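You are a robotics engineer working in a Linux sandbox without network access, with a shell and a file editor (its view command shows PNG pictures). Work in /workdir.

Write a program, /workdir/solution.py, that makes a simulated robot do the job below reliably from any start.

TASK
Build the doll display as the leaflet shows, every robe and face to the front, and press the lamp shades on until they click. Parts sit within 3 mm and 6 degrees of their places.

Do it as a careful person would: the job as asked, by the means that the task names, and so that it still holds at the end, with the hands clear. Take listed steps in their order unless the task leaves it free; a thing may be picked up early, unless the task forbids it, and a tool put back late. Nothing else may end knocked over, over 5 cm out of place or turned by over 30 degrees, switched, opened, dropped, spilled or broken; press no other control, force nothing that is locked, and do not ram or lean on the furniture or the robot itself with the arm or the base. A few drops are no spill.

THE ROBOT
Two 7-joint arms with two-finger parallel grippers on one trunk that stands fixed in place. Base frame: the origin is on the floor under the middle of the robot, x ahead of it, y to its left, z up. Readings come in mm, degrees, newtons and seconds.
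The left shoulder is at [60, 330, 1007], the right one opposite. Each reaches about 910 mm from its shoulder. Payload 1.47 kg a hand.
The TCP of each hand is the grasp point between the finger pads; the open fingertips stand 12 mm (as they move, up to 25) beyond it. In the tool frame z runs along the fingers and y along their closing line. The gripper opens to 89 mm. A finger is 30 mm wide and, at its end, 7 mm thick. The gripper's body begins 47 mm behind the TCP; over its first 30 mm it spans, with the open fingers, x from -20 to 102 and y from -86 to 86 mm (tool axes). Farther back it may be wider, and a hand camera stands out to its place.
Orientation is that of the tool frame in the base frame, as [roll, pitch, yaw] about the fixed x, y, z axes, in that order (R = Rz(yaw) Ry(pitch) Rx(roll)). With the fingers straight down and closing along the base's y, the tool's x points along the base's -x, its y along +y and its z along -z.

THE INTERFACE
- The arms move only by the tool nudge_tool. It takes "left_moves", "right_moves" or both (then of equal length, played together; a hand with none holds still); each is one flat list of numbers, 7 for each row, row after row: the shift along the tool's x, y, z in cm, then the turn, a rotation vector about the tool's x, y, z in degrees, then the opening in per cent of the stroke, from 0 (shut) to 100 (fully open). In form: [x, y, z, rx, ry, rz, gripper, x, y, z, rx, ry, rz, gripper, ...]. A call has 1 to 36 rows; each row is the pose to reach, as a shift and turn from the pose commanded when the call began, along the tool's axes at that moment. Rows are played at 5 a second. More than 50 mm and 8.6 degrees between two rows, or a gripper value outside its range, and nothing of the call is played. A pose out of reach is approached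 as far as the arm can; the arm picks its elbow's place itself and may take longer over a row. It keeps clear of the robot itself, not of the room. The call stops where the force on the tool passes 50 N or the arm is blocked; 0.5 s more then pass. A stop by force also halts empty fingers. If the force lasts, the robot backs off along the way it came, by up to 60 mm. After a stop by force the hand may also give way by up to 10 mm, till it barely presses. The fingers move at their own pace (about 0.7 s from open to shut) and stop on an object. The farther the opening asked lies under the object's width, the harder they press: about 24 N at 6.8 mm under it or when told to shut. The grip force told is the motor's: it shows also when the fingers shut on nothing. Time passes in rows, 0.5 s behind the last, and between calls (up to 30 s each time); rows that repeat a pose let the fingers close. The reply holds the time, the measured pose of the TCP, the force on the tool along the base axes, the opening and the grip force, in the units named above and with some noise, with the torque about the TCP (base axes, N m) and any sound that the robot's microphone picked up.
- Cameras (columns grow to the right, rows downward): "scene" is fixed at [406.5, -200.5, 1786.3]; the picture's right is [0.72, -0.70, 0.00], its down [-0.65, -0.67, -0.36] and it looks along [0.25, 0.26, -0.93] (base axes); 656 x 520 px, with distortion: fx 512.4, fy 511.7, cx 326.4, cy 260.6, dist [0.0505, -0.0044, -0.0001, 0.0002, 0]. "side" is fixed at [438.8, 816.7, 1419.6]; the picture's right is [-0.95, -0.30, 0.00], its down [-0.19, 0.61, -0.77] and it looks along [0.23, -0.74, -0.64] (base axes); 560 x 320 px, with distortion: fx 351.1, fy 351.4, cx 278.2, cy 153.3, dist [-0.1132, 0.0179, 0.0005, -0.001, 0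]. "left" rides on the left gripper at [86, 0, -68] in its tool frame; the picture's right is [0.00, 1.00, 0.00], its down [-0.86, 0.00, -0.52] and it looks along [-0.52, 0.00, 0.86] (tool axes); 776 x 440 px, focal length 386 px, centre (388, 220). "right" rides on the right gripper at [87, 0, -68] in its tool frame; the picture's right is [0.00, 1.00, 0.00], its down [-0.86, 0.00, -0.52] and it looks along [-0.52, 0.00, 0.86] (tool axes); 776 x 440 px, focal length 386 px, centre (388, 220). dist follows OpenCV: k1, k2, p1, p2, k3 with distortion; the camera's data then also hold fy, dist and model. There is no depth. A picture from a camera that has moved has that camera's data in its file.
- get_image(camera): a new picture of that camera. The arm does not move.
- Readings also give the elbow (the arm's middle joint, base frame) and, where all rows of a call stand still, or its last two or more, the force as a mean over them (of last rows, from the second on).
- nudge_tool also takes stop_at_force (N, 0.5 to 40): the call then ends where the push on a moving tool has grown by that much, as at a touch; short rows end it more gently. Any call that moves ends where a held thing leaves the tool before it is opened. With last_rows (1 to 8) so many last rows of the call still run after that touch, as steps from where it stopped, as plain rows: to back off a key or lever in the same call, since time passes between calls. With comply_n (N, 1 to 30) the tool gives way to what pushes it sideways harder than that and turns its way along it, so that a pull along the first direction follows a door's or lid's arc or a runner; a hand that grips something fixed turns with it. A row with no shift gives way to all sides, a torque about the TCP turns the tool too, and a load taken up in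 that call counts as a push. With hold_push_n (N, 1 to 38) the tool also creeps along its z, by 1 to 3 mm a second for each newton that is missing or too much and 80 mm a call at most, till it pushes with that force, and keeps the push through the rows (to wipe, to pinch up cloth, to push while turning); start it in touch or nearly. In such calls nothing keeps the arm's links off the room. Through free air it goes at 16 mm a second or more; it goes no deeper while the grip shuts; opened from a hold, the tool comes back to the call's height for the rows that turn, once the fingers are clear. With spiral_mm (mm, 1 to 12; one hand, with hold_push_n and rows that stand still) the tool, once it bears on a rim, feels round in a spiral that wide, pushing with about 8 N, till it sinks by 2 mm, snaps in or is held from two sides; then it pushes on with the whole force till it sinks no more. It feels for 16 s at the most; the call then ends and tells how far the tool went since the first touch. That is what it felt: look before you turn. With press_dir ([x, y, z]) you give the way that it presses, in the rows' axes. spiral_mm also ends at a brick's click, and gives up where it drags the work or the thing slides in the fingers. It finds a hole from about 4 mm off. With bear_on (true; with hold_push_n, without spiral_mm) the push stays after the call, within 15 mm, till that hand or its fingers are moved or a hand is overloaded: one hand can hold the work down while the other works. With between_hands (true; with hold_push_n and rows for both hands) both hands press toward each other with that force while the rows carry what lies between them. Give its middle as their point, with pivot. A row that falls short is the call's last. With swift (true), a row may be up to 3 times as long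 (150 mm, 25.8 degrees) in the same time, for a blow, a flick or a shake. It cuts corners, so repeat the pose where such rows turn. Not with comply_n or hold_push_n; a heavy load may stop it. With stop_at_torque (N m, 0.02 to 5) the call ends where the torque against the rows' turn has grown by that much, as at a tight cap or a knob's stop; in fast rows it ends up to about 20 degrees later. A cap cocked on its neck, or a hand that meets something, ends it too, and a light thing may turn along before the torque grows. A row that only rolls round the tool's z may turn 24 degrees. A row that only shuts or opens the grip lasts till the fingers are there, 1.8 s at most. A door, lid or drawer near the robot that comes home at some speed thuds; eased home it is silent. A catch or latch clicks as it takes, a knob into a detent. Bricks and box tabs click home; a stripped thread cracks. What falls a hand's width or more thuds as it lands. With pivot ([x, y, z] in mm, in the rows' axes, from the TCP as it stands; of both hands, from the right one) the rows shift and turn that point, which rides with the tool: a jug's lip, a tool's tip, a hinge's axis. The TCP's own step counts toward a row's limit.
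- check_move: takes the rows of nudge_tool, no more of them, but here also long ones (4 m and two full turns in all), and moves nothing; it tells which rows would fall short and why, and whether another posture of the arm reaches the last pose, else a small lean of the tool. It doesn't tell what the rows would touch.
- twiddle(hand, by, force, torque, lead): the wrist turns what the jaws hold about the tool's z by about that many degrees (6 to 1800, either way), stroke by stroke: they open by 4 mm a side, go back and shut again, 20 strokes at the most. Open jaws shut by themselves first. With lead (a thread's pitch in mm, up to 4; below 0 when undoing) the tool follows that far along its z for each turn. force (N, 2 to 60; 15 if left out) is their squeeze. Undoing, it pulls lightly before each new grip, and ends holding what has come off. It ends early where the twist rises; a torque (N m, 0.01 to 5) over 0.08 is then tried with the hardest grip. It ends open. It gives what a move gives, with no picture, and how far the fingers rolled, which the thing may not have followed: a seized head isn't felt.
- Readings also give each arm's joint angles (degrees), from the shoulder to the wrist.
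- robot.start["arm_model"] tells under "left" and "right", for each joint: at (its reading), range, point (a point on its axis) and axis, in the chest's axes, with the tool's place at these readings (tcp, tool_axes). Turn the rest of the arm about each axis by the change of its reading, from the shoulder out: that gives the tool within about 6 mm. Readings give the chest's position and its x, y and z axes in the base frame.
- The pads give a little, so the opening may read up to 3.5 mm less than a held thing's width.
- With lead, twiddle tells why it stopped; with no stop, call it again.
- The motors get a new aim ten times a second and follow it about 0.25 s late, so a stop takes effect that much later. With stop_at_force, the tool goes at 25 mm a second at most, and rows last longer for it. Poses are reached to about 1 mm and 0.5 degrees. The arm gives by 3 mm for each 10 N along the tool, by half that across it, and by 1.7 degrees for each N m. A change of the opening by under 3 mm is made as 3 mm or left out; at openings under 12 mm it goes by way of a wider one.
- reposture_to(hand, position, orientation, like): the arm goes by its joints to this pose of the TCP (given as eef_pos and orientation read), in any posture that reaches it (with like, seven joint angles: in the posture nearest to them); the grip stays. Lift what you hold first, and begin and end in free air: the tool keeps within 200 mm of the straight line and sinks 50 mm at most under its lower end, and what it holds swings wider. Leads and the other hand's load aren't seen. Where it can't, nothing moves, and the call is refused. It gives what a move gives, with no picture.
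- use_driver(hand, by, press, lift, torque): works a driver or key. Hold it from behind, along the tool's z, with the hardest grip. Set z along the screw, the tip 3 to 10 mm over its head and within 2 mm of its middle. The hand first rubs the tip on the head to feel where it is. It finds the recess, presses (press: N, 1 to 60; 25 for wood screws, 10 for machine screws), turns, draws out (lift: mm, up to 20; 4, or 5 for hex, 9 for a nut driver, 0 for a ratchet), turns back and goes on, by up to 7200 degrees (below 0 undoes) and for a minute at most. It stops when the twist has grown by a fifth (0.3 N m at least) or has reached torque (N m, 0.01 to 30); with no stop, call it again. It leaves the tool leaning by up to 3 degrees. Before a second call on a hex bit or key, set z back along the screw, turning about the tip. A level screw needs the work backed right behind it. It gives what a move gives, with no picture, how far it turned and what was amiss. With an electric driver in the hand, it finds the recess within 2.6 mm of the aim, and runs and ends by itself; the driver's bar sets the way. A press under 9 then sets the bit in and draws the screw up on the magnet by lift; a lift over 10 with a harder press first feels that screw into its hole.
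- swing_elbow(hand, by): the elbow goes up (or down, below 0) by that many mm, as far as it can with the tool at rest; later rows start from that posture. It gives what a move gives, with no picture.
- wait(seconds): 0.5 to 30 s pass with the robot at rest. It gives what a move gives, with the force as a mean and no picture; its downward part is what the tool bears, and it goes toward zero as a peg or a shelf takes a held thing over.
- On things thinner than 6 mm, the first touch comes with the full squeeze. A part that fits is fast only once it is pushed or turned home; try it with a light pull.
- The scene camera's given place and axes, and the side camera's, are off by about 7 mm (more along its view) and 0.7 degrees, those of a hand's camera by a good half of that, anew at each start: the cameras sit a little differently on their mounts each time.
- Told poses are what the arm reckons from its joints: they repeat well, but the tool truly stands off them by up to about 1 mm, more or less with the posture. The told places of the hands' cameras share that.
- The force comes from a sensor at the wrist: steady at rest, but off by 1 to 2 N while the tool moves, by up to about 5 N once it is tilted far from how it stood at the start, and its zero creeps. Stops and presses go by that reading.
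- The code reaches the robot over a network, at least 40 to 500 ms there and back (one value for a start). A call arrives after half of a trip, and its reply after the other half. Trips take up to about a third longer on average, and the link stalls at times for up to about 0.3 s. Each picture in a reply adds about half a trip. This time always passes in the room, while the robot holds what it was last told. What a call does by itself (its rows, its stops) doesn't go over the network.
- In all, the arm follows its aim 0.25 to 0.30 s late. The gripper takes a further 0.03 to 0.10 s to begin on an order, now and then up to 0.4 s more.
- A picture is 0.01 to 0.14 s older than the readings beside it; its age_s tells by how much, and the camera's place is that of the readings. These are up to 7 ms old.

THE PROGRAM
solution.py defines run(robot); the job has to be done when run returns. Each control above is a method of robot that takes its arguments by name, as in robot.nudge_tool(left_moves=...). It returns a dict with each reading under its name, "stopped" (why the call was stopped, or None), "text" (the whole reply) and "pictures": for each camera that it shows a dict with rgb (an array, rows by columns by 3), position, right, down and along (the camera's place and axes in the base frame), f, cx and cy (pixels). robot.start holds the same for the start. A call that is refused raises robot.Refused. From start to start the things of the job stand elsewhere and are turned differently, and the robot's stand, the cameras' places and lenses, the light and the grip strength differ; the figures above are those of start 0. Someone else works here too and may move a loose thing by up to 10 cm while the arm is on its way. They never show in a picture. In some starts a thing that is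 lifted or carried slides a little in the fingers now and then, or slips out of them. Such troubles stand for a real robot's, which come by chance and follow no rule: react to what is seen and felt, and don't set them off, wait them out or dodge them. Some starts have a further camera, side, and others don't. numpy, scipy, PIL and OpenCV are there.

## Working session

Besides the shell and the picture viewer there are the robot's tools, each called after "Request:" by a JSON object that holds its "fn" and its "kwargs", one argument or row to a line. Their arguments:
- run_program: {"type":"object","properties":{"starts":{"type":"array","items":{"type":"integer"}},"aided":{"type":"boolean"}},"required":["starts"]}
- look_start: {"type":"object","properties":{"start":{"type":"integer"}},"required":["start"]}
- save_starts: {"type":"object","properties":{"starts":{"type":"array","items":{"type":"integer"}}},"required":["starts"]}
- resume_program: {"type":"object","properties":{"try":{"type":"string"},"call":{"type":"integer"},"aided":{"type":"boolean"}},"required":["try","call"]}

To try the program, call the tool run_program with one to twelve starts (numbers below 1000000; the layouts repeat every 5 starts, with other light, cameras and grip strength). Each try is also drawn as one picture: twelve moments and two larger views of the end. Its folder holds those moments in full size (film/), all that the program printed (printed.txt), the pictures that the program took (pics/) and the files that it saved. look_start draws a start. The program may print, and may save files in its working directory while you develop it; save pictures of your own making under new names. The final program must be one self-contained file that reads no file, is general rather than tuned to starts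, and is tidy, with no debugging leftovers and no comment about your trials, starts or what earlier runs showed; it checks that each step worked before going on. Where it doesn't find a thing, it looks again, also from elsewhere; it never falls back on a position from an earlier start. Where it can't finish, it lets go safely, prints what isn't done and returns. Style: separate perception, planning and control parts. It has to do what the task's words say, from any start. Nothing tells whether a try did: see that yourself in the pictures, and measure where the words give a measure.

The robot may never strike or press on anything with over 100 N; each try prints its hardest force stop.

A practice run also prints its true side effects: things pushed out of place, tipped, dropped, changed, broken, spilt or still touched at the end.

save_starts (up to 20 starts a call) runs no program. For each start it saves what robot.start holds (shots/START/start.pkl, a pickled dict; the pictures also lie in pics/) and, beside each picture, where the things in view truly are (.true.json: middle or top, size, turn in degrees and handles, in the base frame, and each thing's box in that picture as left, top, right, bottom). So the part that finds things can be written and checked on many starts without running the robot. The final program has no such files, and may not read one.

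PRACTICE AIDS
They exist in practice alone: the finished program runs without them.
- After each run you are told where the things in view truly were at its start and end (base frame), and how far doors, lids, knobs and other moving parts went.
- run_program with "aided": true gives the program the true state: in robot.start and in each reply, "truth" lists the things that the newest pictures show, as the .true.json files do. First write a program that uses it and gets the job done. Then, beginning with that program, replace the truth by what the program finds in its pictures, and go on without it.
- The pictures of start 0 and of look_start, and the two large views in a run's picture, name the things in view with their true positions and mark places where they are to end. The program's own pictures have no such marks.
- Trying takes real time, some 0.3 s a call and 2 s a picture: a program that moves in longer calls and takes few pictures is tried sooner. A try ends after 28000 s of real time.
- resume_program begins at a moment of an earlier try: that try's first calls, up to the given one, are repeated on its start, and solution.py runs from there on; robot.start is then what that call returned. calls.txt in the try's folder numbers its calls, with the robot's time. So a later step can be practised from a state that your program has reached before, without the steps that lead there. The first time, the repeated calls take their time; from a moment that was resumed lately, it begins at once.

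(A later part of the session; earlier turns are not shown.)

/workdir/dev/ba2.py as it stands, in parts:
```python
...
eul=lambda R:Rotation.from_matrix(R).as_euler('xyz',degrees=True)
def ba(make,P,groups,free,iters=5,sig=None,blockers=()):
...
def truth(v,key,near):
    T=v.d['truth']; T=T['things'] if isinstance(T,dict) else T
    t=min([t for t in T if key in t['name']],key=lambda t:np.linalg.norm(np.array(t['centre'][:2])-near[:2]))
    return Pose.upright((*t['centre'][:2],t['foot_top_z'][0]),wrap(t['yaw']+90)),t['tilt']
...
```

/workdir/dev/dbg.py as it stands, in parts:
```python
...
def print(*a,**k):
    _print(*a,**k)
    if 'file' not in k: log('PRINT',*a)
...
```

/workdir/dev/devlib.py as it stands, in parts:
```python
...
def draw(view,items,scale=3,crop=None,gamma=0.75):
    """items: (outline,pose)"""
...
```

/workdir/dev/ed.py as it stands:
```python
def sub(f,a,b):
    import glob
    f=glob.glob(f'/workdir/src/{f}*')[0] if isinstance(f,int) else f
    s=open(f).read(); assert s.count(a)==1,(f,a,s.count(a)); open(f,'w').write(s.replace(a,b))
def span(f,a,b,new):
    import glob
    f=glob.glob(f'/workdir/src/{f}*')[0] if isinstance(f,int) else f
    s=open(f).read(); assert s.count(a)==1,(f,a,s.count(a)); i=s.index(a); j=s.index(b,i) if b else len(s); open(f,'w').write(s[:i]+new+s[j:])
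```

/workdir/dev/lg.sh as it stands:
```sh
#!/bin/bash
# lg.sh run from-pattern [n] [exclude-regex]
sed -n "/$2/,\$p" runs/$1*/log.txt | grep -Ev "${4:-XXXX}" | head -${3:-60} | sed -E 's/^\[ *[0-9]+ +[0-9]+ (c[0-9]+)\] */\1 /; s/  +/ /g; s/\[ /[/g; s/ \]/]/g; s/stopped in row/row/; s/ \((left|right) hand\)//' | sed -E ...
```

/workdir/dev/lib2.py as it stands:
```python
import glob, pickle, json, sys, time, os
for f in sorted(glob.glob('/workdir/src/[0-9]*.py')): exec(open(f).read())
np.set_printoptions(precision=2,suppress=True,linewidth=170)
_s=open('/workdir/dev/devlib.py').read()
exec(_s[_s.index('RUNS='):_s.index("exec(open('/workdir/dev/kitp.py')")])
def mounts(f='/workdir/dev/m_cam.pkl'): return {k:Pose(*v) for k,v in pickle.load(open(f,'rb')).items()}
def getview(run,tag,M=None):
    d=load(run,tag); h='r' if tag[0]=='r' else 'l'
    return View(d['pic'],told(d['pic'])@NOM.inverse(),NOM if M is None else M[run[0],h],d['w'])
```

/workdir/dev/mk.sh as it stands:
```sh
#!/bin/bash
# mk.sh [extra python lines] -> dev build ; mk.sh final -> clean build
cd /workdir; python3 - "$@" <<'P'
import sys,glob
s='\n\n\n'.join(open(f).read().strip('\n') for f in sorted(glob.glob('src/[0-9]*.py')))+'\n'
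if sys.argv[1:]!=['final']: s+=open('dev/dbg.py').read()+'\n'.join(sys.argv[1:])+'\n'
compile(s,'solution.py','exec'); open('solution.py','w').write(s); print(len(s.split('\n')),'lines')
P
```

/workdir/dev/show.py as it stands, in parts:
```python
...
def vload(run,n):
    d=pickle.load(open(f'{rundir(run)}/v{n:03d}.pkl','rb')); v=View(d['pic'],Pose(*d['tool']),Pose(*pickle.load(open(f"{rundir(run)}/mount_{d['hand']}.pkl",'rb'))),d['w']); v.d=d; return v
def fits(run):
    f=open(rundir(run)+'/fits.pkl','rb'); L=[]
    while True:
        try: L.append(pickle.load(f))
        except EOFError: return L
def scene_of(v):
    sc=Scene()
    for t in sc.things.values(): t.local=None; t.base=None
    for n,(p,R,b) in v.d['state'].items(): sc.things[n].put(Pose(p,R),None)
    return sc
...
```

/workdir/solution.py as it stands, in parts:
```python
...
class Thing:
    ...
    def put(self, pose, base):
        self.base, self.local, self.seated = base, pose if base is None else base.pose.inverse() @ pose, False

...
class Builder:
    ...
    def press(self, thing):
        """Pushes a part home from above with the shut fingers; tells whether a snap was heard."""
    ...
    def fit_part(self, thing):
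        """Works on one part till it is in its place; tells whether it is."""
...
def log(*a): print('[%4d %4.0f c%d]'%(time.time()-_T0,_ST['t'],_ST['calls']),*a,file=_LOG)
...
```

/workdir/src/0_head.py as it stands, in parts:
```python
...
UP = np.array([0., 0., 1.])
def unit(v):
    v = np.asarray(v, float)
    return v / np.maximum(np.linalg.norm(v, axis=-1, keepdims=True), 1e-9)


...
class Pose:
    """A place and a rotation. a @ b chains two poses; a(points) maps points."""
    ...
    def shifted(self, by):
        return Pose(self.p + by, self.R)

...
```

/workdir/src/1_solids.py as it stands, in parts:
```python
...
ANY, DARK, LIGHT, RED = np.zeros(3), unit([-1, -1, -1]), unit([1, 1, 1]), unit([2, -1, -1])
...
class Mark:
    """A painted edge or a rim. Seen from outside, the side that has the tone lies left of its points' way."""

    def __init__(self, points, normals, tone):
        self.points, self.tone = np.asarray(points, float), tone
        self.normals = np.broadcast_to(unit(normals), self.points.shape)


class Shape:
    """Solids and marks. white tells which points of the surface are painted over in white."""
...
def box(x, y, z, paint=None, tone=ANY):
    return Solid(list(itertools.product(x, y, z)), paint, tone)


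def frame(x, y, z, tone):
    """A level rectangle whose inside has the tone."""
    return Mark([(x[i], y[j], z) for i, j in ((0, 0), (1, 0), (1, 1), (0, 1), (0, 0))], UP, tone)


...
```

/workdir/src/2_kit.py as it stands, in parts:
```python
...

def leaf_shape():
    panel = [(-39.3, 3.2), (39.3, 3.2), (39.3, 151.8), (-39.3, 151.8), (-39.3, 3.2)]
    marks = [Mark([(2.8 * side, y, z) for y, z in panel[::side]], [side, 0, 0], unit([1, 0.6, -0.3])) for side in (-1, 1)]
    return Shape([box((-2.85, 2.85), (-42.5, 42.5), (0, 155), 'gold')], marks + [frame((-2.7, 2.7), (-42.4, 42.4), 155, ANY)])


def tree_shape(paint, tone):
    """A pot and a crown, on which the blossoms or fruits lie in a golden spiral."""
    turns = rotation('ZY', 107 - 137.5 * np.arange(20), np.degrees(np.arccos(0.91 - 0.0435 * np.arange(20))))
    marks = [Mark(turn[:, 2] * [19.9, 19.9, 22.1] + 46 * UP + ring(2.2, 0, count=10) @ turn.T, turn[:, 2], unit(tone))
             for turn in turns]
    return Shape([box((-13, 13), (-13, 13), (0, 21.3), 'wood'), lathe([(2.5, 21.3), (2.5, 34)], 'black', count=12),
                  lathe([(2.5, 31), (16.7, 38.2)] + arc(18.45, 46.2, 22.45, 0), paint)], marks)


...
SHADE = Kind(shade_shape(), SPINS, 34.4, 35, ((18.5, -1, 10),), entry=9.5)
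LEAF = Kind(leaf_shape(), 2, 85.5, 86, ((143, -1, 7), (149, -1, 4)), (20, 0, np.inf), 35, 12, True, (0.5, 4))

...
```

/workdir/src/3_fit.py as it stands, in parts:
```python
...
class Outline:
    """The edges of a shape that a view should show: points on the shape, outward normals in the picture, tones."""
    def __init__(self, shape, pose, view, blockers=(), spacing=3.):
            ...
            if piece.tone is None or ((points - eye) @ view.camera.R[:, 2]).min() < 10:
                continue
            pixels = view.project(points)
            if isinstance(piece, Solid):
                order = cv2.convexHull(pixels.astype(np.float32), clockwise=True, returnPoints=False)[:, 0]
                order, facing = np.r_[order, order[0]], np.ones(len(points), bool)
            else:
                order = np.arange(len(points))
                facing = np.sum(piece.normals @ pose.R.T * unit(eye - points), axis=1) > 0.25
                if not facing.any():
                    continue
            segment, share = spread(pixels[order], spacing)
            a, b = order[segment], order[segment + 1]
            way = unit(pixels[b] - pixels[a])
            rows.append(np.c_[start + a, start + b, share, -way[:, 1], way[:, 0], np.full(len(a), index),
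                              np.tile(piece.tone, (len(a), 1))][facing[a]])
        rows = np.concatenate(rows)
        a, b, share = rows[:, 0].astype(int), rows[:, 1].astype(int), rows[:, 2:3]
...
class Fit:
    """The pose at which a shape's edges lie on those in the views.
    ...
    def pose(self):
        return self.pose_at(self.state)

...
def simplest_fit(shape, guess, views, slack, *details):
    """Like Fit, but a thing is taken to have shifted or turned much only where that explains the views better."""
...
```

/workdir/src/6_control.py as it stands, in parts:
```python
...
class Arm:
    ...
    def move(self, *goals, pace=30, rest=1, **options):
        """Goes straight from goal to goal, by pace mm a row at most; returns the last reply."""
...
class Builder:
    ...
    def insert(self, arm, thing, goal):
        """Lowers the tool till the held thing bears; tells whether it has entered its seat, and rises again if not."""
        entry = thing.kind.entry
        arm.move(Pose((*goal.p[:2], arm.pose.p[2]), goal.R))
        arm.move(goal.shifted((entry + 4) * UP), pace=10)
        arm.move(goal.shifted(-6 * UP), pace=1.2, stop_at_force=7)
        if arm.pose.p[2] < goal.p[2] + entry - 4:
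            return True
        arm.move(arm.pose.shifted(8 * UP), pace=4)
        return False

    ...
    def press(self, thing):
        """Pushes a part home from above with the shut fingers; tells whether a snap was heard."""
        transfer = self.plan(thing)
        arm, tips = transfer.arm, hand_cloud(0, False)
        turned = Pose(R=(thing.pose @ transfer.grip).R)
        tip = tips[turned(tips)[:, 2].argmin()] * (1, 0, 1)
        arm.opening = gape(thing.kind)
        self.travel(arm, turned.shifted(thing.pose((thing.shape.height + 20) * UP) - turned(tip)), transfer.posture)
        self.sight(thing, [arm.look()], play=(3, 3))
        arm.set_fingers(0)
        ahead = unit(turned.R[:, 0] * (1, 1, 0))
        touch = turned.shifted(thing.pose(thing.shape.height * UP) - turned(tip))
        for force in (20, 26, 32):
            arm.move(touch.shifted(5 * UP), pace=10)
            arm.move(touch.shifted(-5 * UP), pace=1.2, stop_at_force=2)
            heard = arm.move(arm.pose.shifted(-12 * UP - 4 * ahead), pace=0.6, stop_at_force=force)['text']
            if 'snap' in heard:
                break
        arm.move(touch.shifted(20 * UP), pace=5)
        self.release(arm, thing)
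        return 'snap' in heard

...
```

View /tmp/a.png

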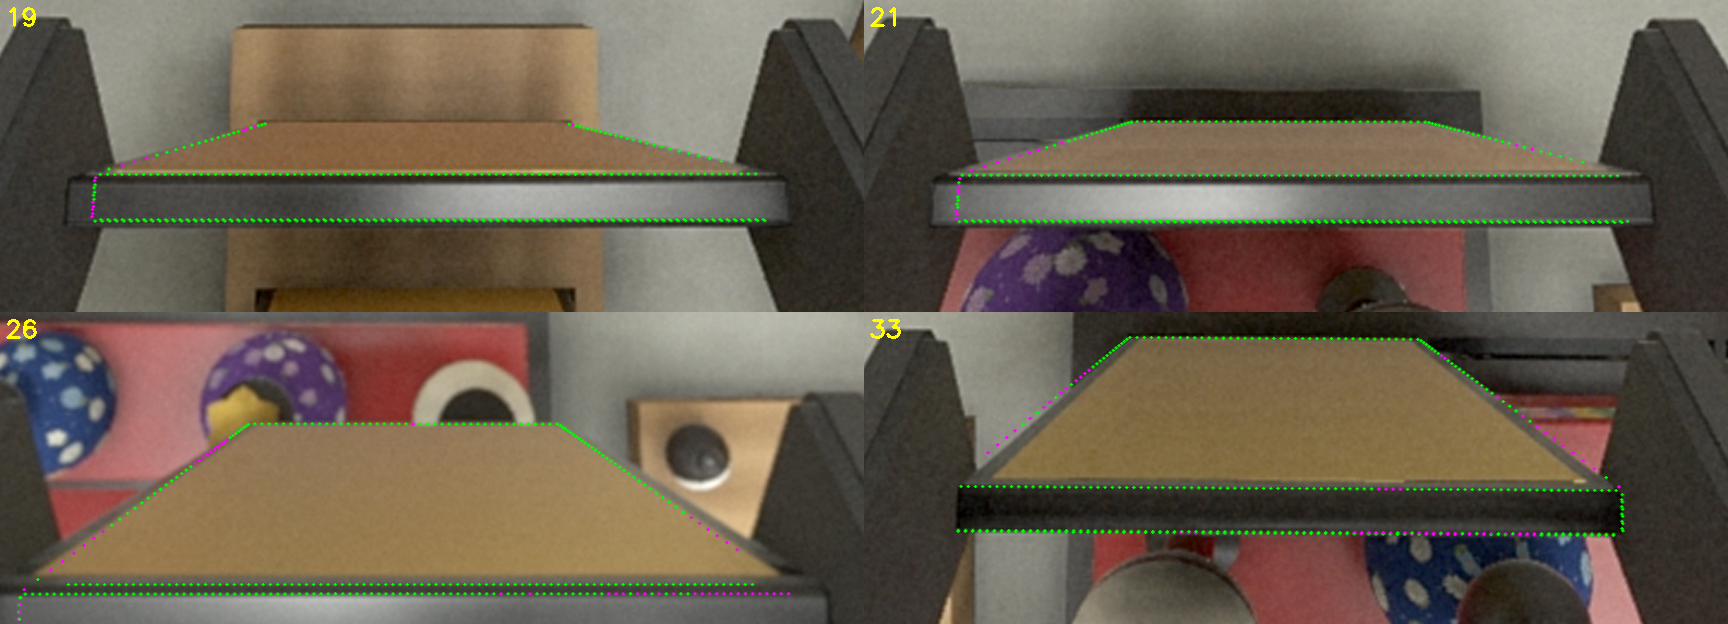

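```bash
cd /workdir && python3 - <<'E'
exec(open('dev/ed.py').read())
sub(1,'''Seen from outside, the side that has the tone lies left of its points' way."""

    def __init__(self, points, normals, tone):
        self.points, self.tone = np.asarray(points, float), tone
''','''Seen from outside, the side that has the tone lies left of its points' way.

    It shows where the sine of the viewing angle is over grazing.
    """

    def __init__(self, points, normals, tone, grazing=0.25):
        self.points, self.tone, self.grazing = np.asarray(points, float), tone, grazing
''')
sub(3,"axis=1) > 0.25\n","axis=1) > piece.grazing\n")
E
cat > dev/b8.py <<'E'
exec(open('/workdir/dev/ba2.py').read())
def make(P):
    t,w,h=P['t'],P['w'],P['h']
    panel = [(-P['pw'], P['p0']), (P['pw'], P['p0']), (P['pw'], P['p1']), (-P['pw'], P['p1']), (-P['pw'], P['p0'])]
    marks = [Mark([(P['pt'] * side, y, z) for y, z in panel[::side]], [side, 0, 0], unit([1, 0.6, -0.6]),.03) for side in (-1, 1)]
    return Shape([box((-t, t), (-w, w), (0, h), 'gold')], marks+[frame((-P['tt'],P['tt']),(-w+.4,w-.4),155,ANY)])
P=dict(t=2.9,w=42.8,h=154.6,pw=39.3,p0=3.2,p1=151.8,pt=3,tt=2.4)
F=fits('020'); G=[]
for nm,ns,p,R,s in F:
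    if 'leaf' in nm and len(ns)==1:
        n=ns[0]; v=vload('020',n); sc=scene_of(v); Q=Pose(p,R); T,tilt=truth(v,'leaf',Q((0,0,77)))
        ray=unit(v.camera.p-Q((0,0,100))); Q=Q.shifted(ray*(T.p[2]+.2-p[2])/ray[2])
        G.append(dict(views=[v],pose=Q,slack=[.7,.7,.15,.3,.5,.3],pivot=(0,0,148),n=n,T=T,blockers=[(sc.things[k].shape,sc.things[k].pose) for k in ('rack','dais')]))
P=ba(make,P,G,['t','w','pw','p1','p0','pt','tt','h'],5,sig=dict(h=.3,p0=.3,p1=.3))
for g in G:
    f=simplest_fit(make(P),g['fit'].pose,g['views'],np.array([3,1,3,1,1.5,1]),g['blockers'],g['views'][0].tool.R,(0,0,148))
    f2=Fit(make(P),g['fit'].pose.shifted(4*UP),g['views'],np.array([3,1,3,1,1.5,1]),g['blockers'],g['views'][0].tool.R,(0,0,148))
    print(g['n'],'%.2f'%g['fit'].score,(g['fit'].pose((0,0,77.5))-g['T']((0,0,77.5))).round(1),eul(g['fit'].pose.R).round(1),(f.pose.p-g['fit'].pose.p).round(1),'%.2f'%f2.score,(f2.pose.p-g['fit'].pose.p).round(1))
ims=[draw(g['views'][0],[(Outline(make(P),g['fit'].pose,g['views'][0],g['blockers']),g['fit'].pose)],2.4)[670:1040,530:1400] for g in G if g['n'] in (19,22,26,33)]
cv2.imwrite('/tmp/a.png',np.vstack([np.hstack(ims[i:i+2]) for i in (0,2)]))
E
OMP_NUM_THREADS=1 python3 dev/b8.py
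```

```text
score 0.87 {'t': 2.54, 'w': 42.47, 'pw': 39.19, 'p1': 150.39, 'p0': 3.2, 'pt': 2.94, 'tt': 2.39, 'h': 154.44}
17 0.98 [-0.3 -1.7 -0.1] [ 0.2 -5.6 94.3] [-0.  0.  0.] 0.98 [-0.   0.   0.3]
18 0.94 [-0.4 -0.3 -0.3] [ 0.2 -6.2 94.2] [ 0.  -0.1  0.2] 0.93 [ 0.4 -0.  -0.4]
19 0.94 [-0.1 -0.6 -0.2] [ 0.2 -6.3 94.3] [-0.  -0.   0.2] 0.95 [ 0.7 -0.2  1.8]
20 0.90 [ 0.6 -0.8  0.1] [  -0.1    0.1 -177.1] [ 0.   0.  -0.2] 0.88 [-0.   0.3 -1.2]
21 0.84 [-0.1 -0.6  0.2] [  -0.1    0.2 -177.2] [-0.   0.1 -0.1] 0.83 [-0.   0.4 -0.8]
22 0.79 [ 0.5 -0.2  0.2] [  -0.2   -0.1 -177.5] [ 0. -0. -0.] 0.88 [0.4 0.3 0.3]
23 0.77 [ 0.3 -0.4  0.2] [  -0.2    0.2 -177.4] [ 0. -0. -0.] 0.77 [-0.  -0.1  0.1]
24 0.79 [ 0.4 -0.7  0.1] [  -0.3    0.1 -177.6] [ 0.  -0.  -0.2] 0.82 [ 0.1 -0.2 -0.5]
25 0.86 [0.8 0.3 0.1] [  -0.2    0.1 -177.5] [ 0.  -0.1 -0.2] 0.87 [ 0.  -0.1 -0.3]
26 0.86 [ 0.4 -0.1  0.2] [   0.1   -0.2 -177.3] [ 0.  -0.1 -0. ] 0.88 [ 0.1 -0.5 -0.2]
27 0.82 [0.2 0.2 0.1] [   0.3   -0.6 -177.3] [-0.  -0.1 -0.2] 0.82 [-0.  -0.3 -0.7]
28 0.87 [ 0.1 -0.5  0.2] [  -0.     0.2 -177.3] [0.  0.1 0. ] 0.85 [0.  0.2 0.1]
29 0.99 [-0.5 -0.   0.1] [ 0.   3.5 94.3] [-0.  -0.   0.1] 0.96 [-0.   0.1  0.5]
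30 0.91 [-0.4 -0.3  0.1] [ 0.   3.6 94.4] [ 0.  -0.   0.1] 0.88 [0.  0.  0.2]
31 0.93 [-0.4 -0.3  0.1] [-0.1  3.7 94.4] [ 0.  -0.   0.1] 0.89 [0.  0.  0.3]
32 0.90 [-0.4 -0.3  0.2] [  -0.2    0.4 -177.3] [ 0.  -0.   0.2] 0.91 [0.  0.  0.4]
33 0.88 [0.6 0.8 0.3] [   0.1    0.6 -177.3] [ 0.  -0.   0.1] 0.91 [0.  0.  0.3]
34 0.67 [-0.   0.5  0.2] [  -0.1    0.  -177.3] [0.  0.  0.1] 0.70 [-0.1  0.1  0.5]
```

View /tmp/a.png

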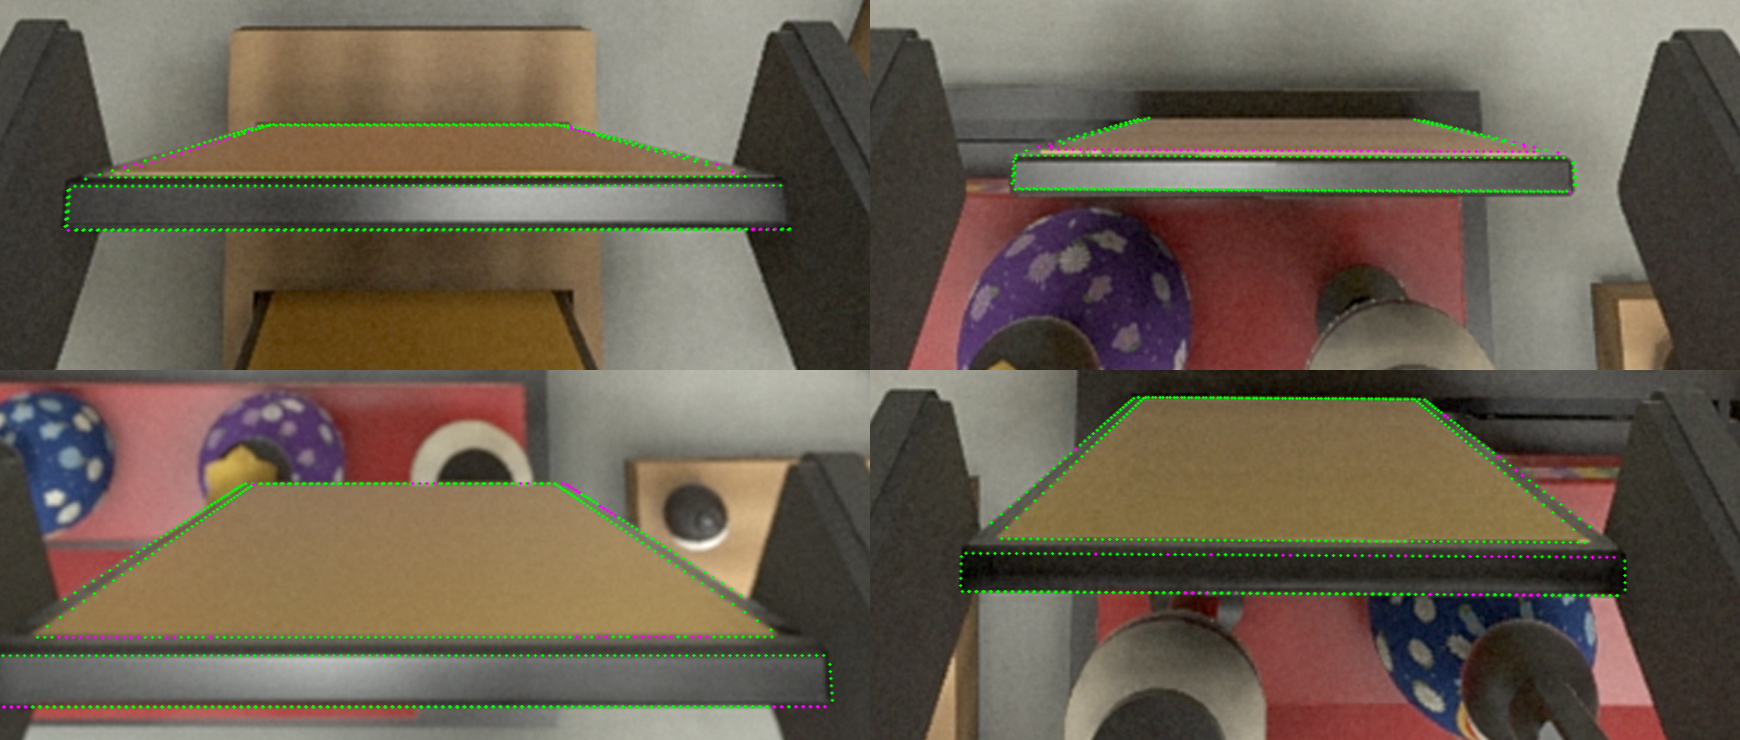

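```bash
cd /workdir && python3 - <<'E'
exec(open('dev/ed.py').read())
span(2,'def leaf_shape():','def tree_shape(','''def leaf_shape():
    panel = [(-39.2, 3.2), (39.2, 3.2), (39.2, 150.6), (-39.2, 150.6), (-39.2, 3.2)]
    marks = [Mark([(2.94 * side, y, z) for y, z in panel[::side]], [side, 0, 0], unit([1, 0.6, -0.6]), 0.03) for side in (-1, 1)]
    return Shape([box((-2.6, 2.6), (-42.5, 42.5), (0, 154.5), 'gold')], marks + [frame((-2.4, 2.4), (-42.1, 42.1), 155, ANY)])


''')
sub(2,"35, 12, True, (0.5, 4))","30, 14, True, (0.5, 4))")
for y in (-90,90,0): sub(2,f"(68, {y}, 8)",f"(68, {y}, 6)")
sub(6,"arm.move(goal.shifted(-6 * UP), pace=1.2, stop_at_force=7)","arm.move(goal.shifted(-12 * UP), pace=1.2, stop_at_force=6)")
sub(6,"arm.pose.shifted(-12 * UP - 4 * ahead), pace=0.6,","arm.pose.shifted(-34 * UP - 6 * ahead), pace=1,")
sub(6,"(20, 26, 32)","(21, 27)")
E
dev/mk.sh "RESUME=('020',441)" 'def MAIN(b):
    t=b.scene.things["right leaf"]; t.put(t.pose.shifted((746-t.pose.p[2])*UP),t.base)
    tr=b.plan(t); a=tr.arm; g=t.pose@tr.grip; a.opening=OPEN
    b.travel(a,g.shifted(40*UP),tr.posture); b.sight(t,[a.look()]); g=t.pose@tr.grip
    def tell(tag):
        a.look(); T=_ST["truth"]; T=T["things"] if isinstance(T,dict) else T
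        log("X",tag,a.pose.p-g.p,a.force,[(x["centre"],x["tilt"],x["foot_top_z"]) for x in T if ("leaf" in x["name"] and x["centre"][1]<0) or "dais" in x["name"]])
    for s in (1,-1):
        a.move(g,pace=10); a.set_fingers(0); tell("grip")
        for d in (4,8,12,16): a.move(g.shifted((s*d,0,0)),pace=2); tell(s*d)
        a.set_fingers(OPEN); tell("open"); a.robot.wait(seconds=5); tell("later")
        a.move(g.shifted(40*UP),pace=10)
    t=b.scene.things["right shade"]; log(b.press(t))
'
```

```text
1669 lines
```

Request:
{"fn": "resume_program", "kwargs": {
  "try": "020_start1",
  "call": 441,
  "aided": true
}}

```text
start 1: the program ran to its end; ended at 652 s after 4 calls; force stops 0; side effects: none; picture: runs/021_start1/film.png
truly, at the start (base frame, mm): black dais middle [729.0, 48.0, 755.0], turned -88.0 degrees; red step middle [563.0, 41.0, 765.0], turned -97.0 degrees; gold screen leaf middle [702.0, 354.0, 823.0], turned 4.0 degrees; gold screen leaf middle [705.0, 309.0, 823.0], turned 4.0 degrees; gold screen leaf middle [709.0, 256.0, 823.0], turned 4.0 degrees; blue doll body middle [822.0, -155.0, 763.0], turned -72.0 degrees; tall-hatted doll head middle [694.0, -243.0, 779.0], turned -94.0 degrees; purple doll body middle [614.0, -245.0, 763.0], turned -119.0 degrees; crowned doll head middle [691.0, -187.0, 773.0], turned -76.0 degrees; pink doll body middle [814.0, -265.0, 760.0], turned -77.0 degrees; bare doll head middle [748.0, -268.0, 771.0], turned -103.0 degrees; yellow doll body middle [558.0, -162.0, 760.0], turned -117.0 degrees; bare doll head middle [741.0, -156.0, 771.0], turned -67.0 degrees; green doll body middle [624.0, -327.0, 760.0], turned -97.0 degrees; bare doll head middle [745.0, -212.0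, 771.0], turned -85.0 degrees; black lamp stem middle [568.0, 281.0, 785.0], turned -109.0 degrees
truly, at the end (base frame, mm): black dais middle [729.0, 48.0, 755.0], turned -87.0 degrees; red step middle [755.0, 50.0, 785.0], turned -87.0 degrees; gold screen leaf middle [702.0, 355.0, 823.0], turned 4.0 degrees; gold screen leaf middle [705.0, 310.0, 823.0], turned 4.0 degrees; gold screen leaf middle [785.0, -39.0, 831.0], turned 93.0 degrees; blue doll body middle [753.0, 91.0, 823.0], turned -87.0 degrees; tall-hatted doll head middle [753.0, 92.0, 863.0], turned -88.0 degrees; purple doll body middle [757.0, 7.0, 823.0], turned -87.0 degrees; crowned doll head middle [757.0, 7.0, 856.0], turned -88.0 degrees; pink doll body middle [814.0, -265.0, 760.0], turned -77.0 degrees; bare doll head middle [748.0, -268.0, 771.0], turned -103.0 degrees; bare doll head middle [741.0, -156.0, 771.0], turned -67.0 degrees; green doll body middle [624.0, -327.0, 760.0], turned -97.0 degrees; bare doll head middle [745.0, -212.0, 771.0], turned -85.0 degrees; black lamp stem middle [750.0, 159.0, 823.0], turned -143.0 degrees; green model tree middle [722.0, 450.0, 774.0], turned -122.0 degrees
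Traceback (most recent call last):
  File "solution.py", line 1651, in run
    try: MAIN(b)
         ~~~~^^^
  File "solution.py", line 1658, in MAIN
    b.travel(a,g.shifted(40*UP),tr.posture); b.sight(t,[a.look()]); g=t.pose@tr.grip
                                             ~~~~~~~^^^^^^^^^^^^^^
  File "solution.py", line 1378, in sight
    raise Trouble(f"the {thing.name} isn't where it was")
<run_path>.Trouble: the right leaf isn't where it was
```

```bash
cd /workdir && W=170 dev/lg.sh 021 " X " 40 "look|fingers|find|plan" 
```

```text
(no output)
```

```bash
cd /workdir && cut -c1-200 runs/021*/log.txt | head -6; sed -n 425,447p runs/020*/calls.txt | tr '\n' ';'; OMP_NUM_THREADS=1 python3 dev/show.py 021 1 1 1
```

```text
[ 220    0 c442]   plan right leaf right (2,40) (3,40) dais [800.6 -39.1 746. ] 2.6 grip [  2.5   0.  152.4] [180. -40.   0.]
[ 222  652 c445]   look 1 r [804.  -38.3 938.8] (2,39) w88.8 ag79
[ 222  652 c445]   fit right leaf  [1] FAIL 0.47/104 d [ 0.9 -1.2 -0.1] [0.1 6.5 0.2] at [801.6 -40.3 745.9] [-0.1  6.9  2.3] 
[ 222  652 c445]   fit right leaf  [1] FAIL 0.47/104 d [ 0.9 -1.2 -0.1] [0.1 6.5 0.2] at [801.6 -40.3 745.9] [-0.1  6.9  2.3] 
[ 222  652 c445] PRINT Traceback (most recent call last):
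  File "solution.py", line 1651, in run
425 623.7 s nudge_tool;426 625.2 s nudge_tool;427 627.1 s nudge_tool;428 627.3 s get_image;429 627.8 s check_move;430 630.0 s nudge_tool;431 630.2 s get_image;432 630.8 s check_move;433 632.6 s nudge_tool;434 638.9 s nudge_tool;435 639.1 s get_image;436 640.6 s nudge_tool;437 641.7 s nudge_tool;438 646.4 s nudge_tool;439 647.7 s nudge_tool;440 649.2 s nudge_tool;441 649.4 s get_image;442 650.1 s check_move;443 651.6 s nudge_tool;444 654.2 s reposture_to;445 656.8 s reposture_to;446 657.0 s check_move;447 658.5 s nudge_tool;
```

View /tmp/a.png

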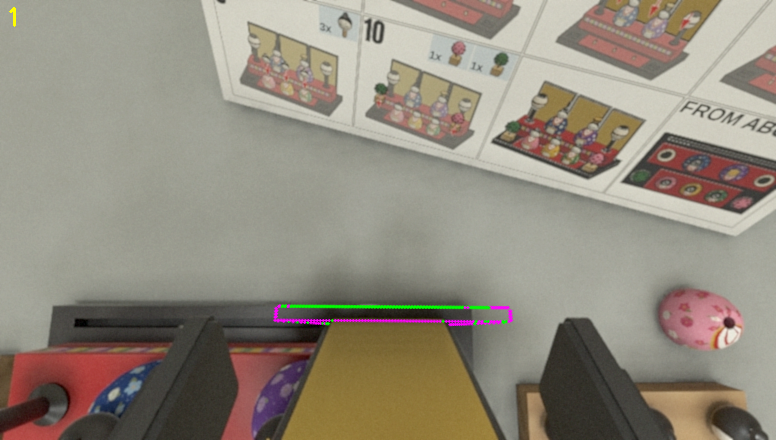

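```bash
cd /workdir && python3 - <<'E'
s=open('/workdir/solution.py').read()
s=s.replace("RESUME=('020',441)","RESUME=('020',387)").replace('''t=b.scene.things["right leaf"]; t.put(t.pose.shifted((746-t.pose.p[2])*UP),t.base)''','''log(b.press(b.scene.things["right shade"])); t=b.scene.things["right leaf"]; b.fit_part(t)''').replace('''    t=b.scene.things["right shade"]; log(b.press(t))''','')
open('/workdir/solution.py','w').write(s)
E
```

```text
(no output)
```

Request:
{"fn": "resume_program", "kwargs": {
  "try": "020_start1",
  "call": 387,
  "aided": true
}}

```text
start 1: the program ran to its end; ended at 677 s after 78 calls; force stops 0; side effects: none; picture: runs/022_start1/film.png
truly, at the start (base frame, mm): black dais middle [729.0, 48.0, 755.0], turned -88.0 degrees; red step middle [563.0, 41.0, 765.0], turned -97.0 degrees; gold screen leaf middle [702.0, 354.0, 823.0], turned 4.0 degrees; gold screen leaf middle [705.0, 309.0, 823.0], turned 4.0 degrees; gold screen leaf middle [709.0, 256.0, 823.0], turned 4.0 degrees; blue doll body middle [822.0, -155.0, 763.0], turned -72.0 degrees; tall-hatted doll head middle [694.0, -243.0, 779.0], turned -94.0 degrees; purple doll body middle [614.0, -245.0, 763.0], turned -119.0 degrees; crowned doll head middle [691.0, -187.0, 773.0], turned -76.0 degrees; pink doll body middle [814.0, -265.0, 760.0], turned -77.0 degrees; bare doll head middle [748.0, -268.0, 771.0], turned -103.0 degrees; yellow doll body middle [558.0, -162.0, 760.0], turned -117.0 degrees; bare doll head middle [741.0, -156.0, 771.0], turned -67.0 degrees; green doll body middle [624.0, -327.0, 760.0], turned -97.0 degrees; bare doll head middle [745.0, -212.0, 771.0], turned -85.0 degrees; black lamp stem middle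 [568.0, 281.0, 785.0], turned -109.0 degrees
truly, at the end (base frame, mm): black dais middle [729.0, 47.0, 755.0], turned -88.0 degrees; red step middle [756.0, 48.0, 785.0], turned -88.0 degrees; gold screen leaf middle [702.0, 355.0, 823.0], turned 4.0 degrees; gold screen leaf middle [705.0, 310.0, 823.0], turned 4.0 degrees; gold screen leaf middle [803.0, -40.0, 824.0], turned 92.0 degrees; blue doll body middle [754.0, 90.0, 823.0], turned -87.0 degrees; tall-hatted doll head middle [754.0, 90.0, 863.0], turned -88.0 degrees; purple doll body middle [757.0, 6.0, 823.0], turned -87.0 degrees; crowned doll head middle [757.0, 5.0, 856.0], turned -88.0 degrees; pink doll body middle [814.0, -265.0, 760.0], turned -77.0 degrees; bare doll head middle [748.0, -268.0, 771.0], turned -103.0 degrees; bare doll head middle [741.0, -156.0, 771.0], turned -67.0 degrees; green doll body middle [624.0, -327.0, 760.0], turned -97.0 degrees; bare doll head middle [745.0, -212.0, 771.0], turned -85.0 degrees; black lamp stem middle [751.0, 158.0, 823.0], turned -144.0 degrees; green model tree middle [722.0, 450.0, 774.0], turned -122.0 degrees
```

```bash
cd /workdir && W=170 dev/lg.sh 022 "plan" 50 "look|fingers|find" 
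```

```text
c388 plan right shade right (2,45) (3,45) right stem [760.2 -60.3 850.] 2.8 grip [-6.1 0. 31.7] [180. -45. 0.]
c391 fit right shade [1] OK 0.93/147 d [-0.6 -0.4 2.4] [-0.7 1.3 0.9] at [759.6 -60.7 852.4] [-0.7 1.3 3.4] 
c394 nudge r 10 {'saf': 2} [753.1 -60.8 913.8] F [0.1 -0.1 0.9] w0.0 row 6: FORCE
c395 nudge r 36 {'saf': 21} [753.1 -60.4 912.4] F [0. -0.2 2.5] w0.0 heard: snap | row 26: FORCE
c399 fit right shade [2] OK 0.98/166 d [0.3 0.5 0.1] [-0.3 0.3 0.1] at [759.9 -60.2 850.1] [-0.3 0.3 3.4] 
c399 PLACED right shade seated True turn 0.0
c399 True
c399 ===== right leaf
c399 plan right leaf left (-86,42) (3,45) dais [800.8 -38.2 746.] -177.2 grip [-1.7 0. 152.6] [180. -45. 180.]
c406 fit right leaf [3] OK 0.99/234 d [0.2 -0.1 -0.5] [0. -2.8 0.] at [708.9 259.9 745.5] [0.2 -5.6 94.3] TRUE d[0.2 0.7] foot 746 yaw 94 tilt 6
c409 fit right leaf [4] OK 0.93/372 d [0. 1.2 0.1] [0. -0.5 -0.] at [709. 261.1 746.1] [0.2 -6.1 94.3] TRUE d[0.2 0.1] foot 746 yaw 94 tilt 6
c413 fit right leaf held [5] OK 0.94/432 d [0. 0.1 0.] [-0. -0.3 0.] at [709.7 258.8 767.9] [0.2 -6.4 94.3] TRUE d[0.4 -0.2] foot 768 yaw 94 tilt 7
c416 fit right leaf held [6] OK 0.86/397 d [0. -0. -0.2] [0. 0.1 0.] at [761.2 -40.7 896.8] [-0.1 0.1 -177.5] TRUE d[-0. -0.1] foot 897 yaw -178 tilt 0
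c416 fit dais [6] OK 0.86/132 d [-0.1 -0. -0.] [-0. 0. -0.1] at [728.5 48.4 740.] [-0. 0. 2.7] TRUE d[0.5 -0.4] foot 740 yaw 3 tilt 0
c420 fit right leaf held [7] OK 0.91/418 d [0.1 0.7 -0.] [-0.2 0.1 0.] at [800.9 -37.4 765.5] [-0.4 0.2 -177.5] TRUE d[-0.7 -0.1] foot 765 yaw -178 tilt 0
c420 fit dais [6, 7] OK 0.87/230 d [0.3 -0. -0.] [-0. 0. -0.1] at [728.7 48.3 740.] [-0. 0. 2.6] TRUE d[0.3 -0.3] foot 740 yaw 3 tilt 0
c420 insert right leaf goal [801.4 -38.6 899.]
c423 nudge l 26 {'saf': 6} [802. -38.7 899.] F [0.9 1.3 0.2] w85.8 row 21: FORCE
c423 inserted, tool-goal [0.6 -0.1 -0.] F [0.9 1.3 0.2]
c426 fit right leaf [8] OK 0.79/223 d [-0.2 -0.1 -0.] [-0.1 -0. -0.] at [800.9 -38.3 746.] [-0.3 -0.1 -177.4] TRUE d[-1. -0.4] foot 746 yaw -177 tilt 0
c426 PLACED right leaf seated True turn 0.0
c426 plan right leaf right (3,40) (3,40) dais [800.9 -38.3 746.] 2.6 grip [2.5 0. 152.4] [180. -40. 0.]
c433 fit right leaf [9] OK 0.86/279 d [0.3 -0.4 0.] [0. -0.3 0.1] at [801.2 -38.7 746.] [0.3 -0.2 2.7] TRUE d[-0.9 0.1] foot 746 yaw -177 tilt 0
c436 X grip [0.3 0. 0.3] [0. 0. 0.] [([729.0, 48.0, 755.0], 0, [740.0, 771.0]), ([805.0, -39.0, 824.0], 3, [746.0, 901.0])]
c438 X 4 [3.3 -0.4 0.1] [-2.3 -0.3 0.2] [([729.0, 48.0, 755.0], 0, [740.0, 771.0]), ([806.0, -39.0, 824.0], 5, [746.0, 901.0])]
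c440 X 8 [7.4 -0.4 -0.2] [-3.2 -0.2 0.3] [([729.0, 48.0, 755.0], 0, [740.0, 771.0]), ([809.0, -39.0, 824.0], 6, [746.0, 901.0])]
c442 X 12 [10.9 0. -0.3] [-4.5 -0.6 0.2] [([729.0, 48.0, 755.0], 0, [740.0, 771.0]), ([810.0, -39.0, 824.0], 8, [746.0, 901.0])]
c444 X 16 [16. 0.6 -0.] [-4. -4. 1.2] [([732.0, 48.0, 755.0], 0, [740.0, 771.0]), ([815.0, -38.0, 824.0], 8, [747.0, 901.0])]
c446 X open [16.7 0. -0.] [-0.1 -0.2 -0.3] [([732.0, 48.0, 755.0], 0, [740.0, 771.0]), ([801.0, -39.0, 823.0], 3, [746.0, 901.0])]
c448 X later [16.7 0. -0.] [-0.1 -0.2 -0.3] [([732.0, 48.0, 755.0], 0, [740.0, 771.0]), ([801.0, -39.0, 823.0], 3, [746.0, 901.0])]
c452 X grip [0.3 -0.2 0.3] [0. 0.1 0.] [([732.0, 48.0, 755.0], 0, [740.0, 771.0]), ([802.0, -39.0, 824.0], 3, [746.0, 901.0])]
c454 X -4 [-3.1 -0.4 0.5] [2.1 -0.2 -0.4] [([732.0, 48.0, 755.0], 0, [740.0, 771.0]), ([800.0, -39.0, 824.0], 4, [746.0, 901.0])]
c456 X -8 [-6.6 -0.8 0.3] [4. -0.5 -0.3] [([732.0, 48.0, 755.0], 0, [740.0, 771.0]), ([798.0, -39.0, 824.0], 6, [746.0, 901.0])]
c458 X -12 [-10.7 -1.3 0.3] [4.6 -0.9 0.1] [([731.0, 47.0, 755.0], 0, [740.0, 771.0]), ([795.0, -40.0, 824.0], 7, [746.0, 901.0])]
c460 X -16 [-14.6 -2. 0.4] [5.6 -0.6 0.1] [([730.0, 47.0, 755.0], 0, [740.0, 771.0]), ([792.0, -41.0, 824.0], 8, [747.0, 901.0])]
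c462 X open [-14.6 -1.8 0.6] [0.4 -0.1 -0.3] [([729.0, 47.0, 755.0], 0, [740.0, 771.0]), ([799.0, -40.0, 824.0], 2, [746.0, 901.0])]
c464 X later [-14.6 -1.8 0.6] [0.4 -0.1 -0.3] [([729.0, 47.0, 755.0], 0, [740.0, 771.0]), ([799.0, -40.0, 824.0], 2, [746.0, 901.0])]
c465 END
```

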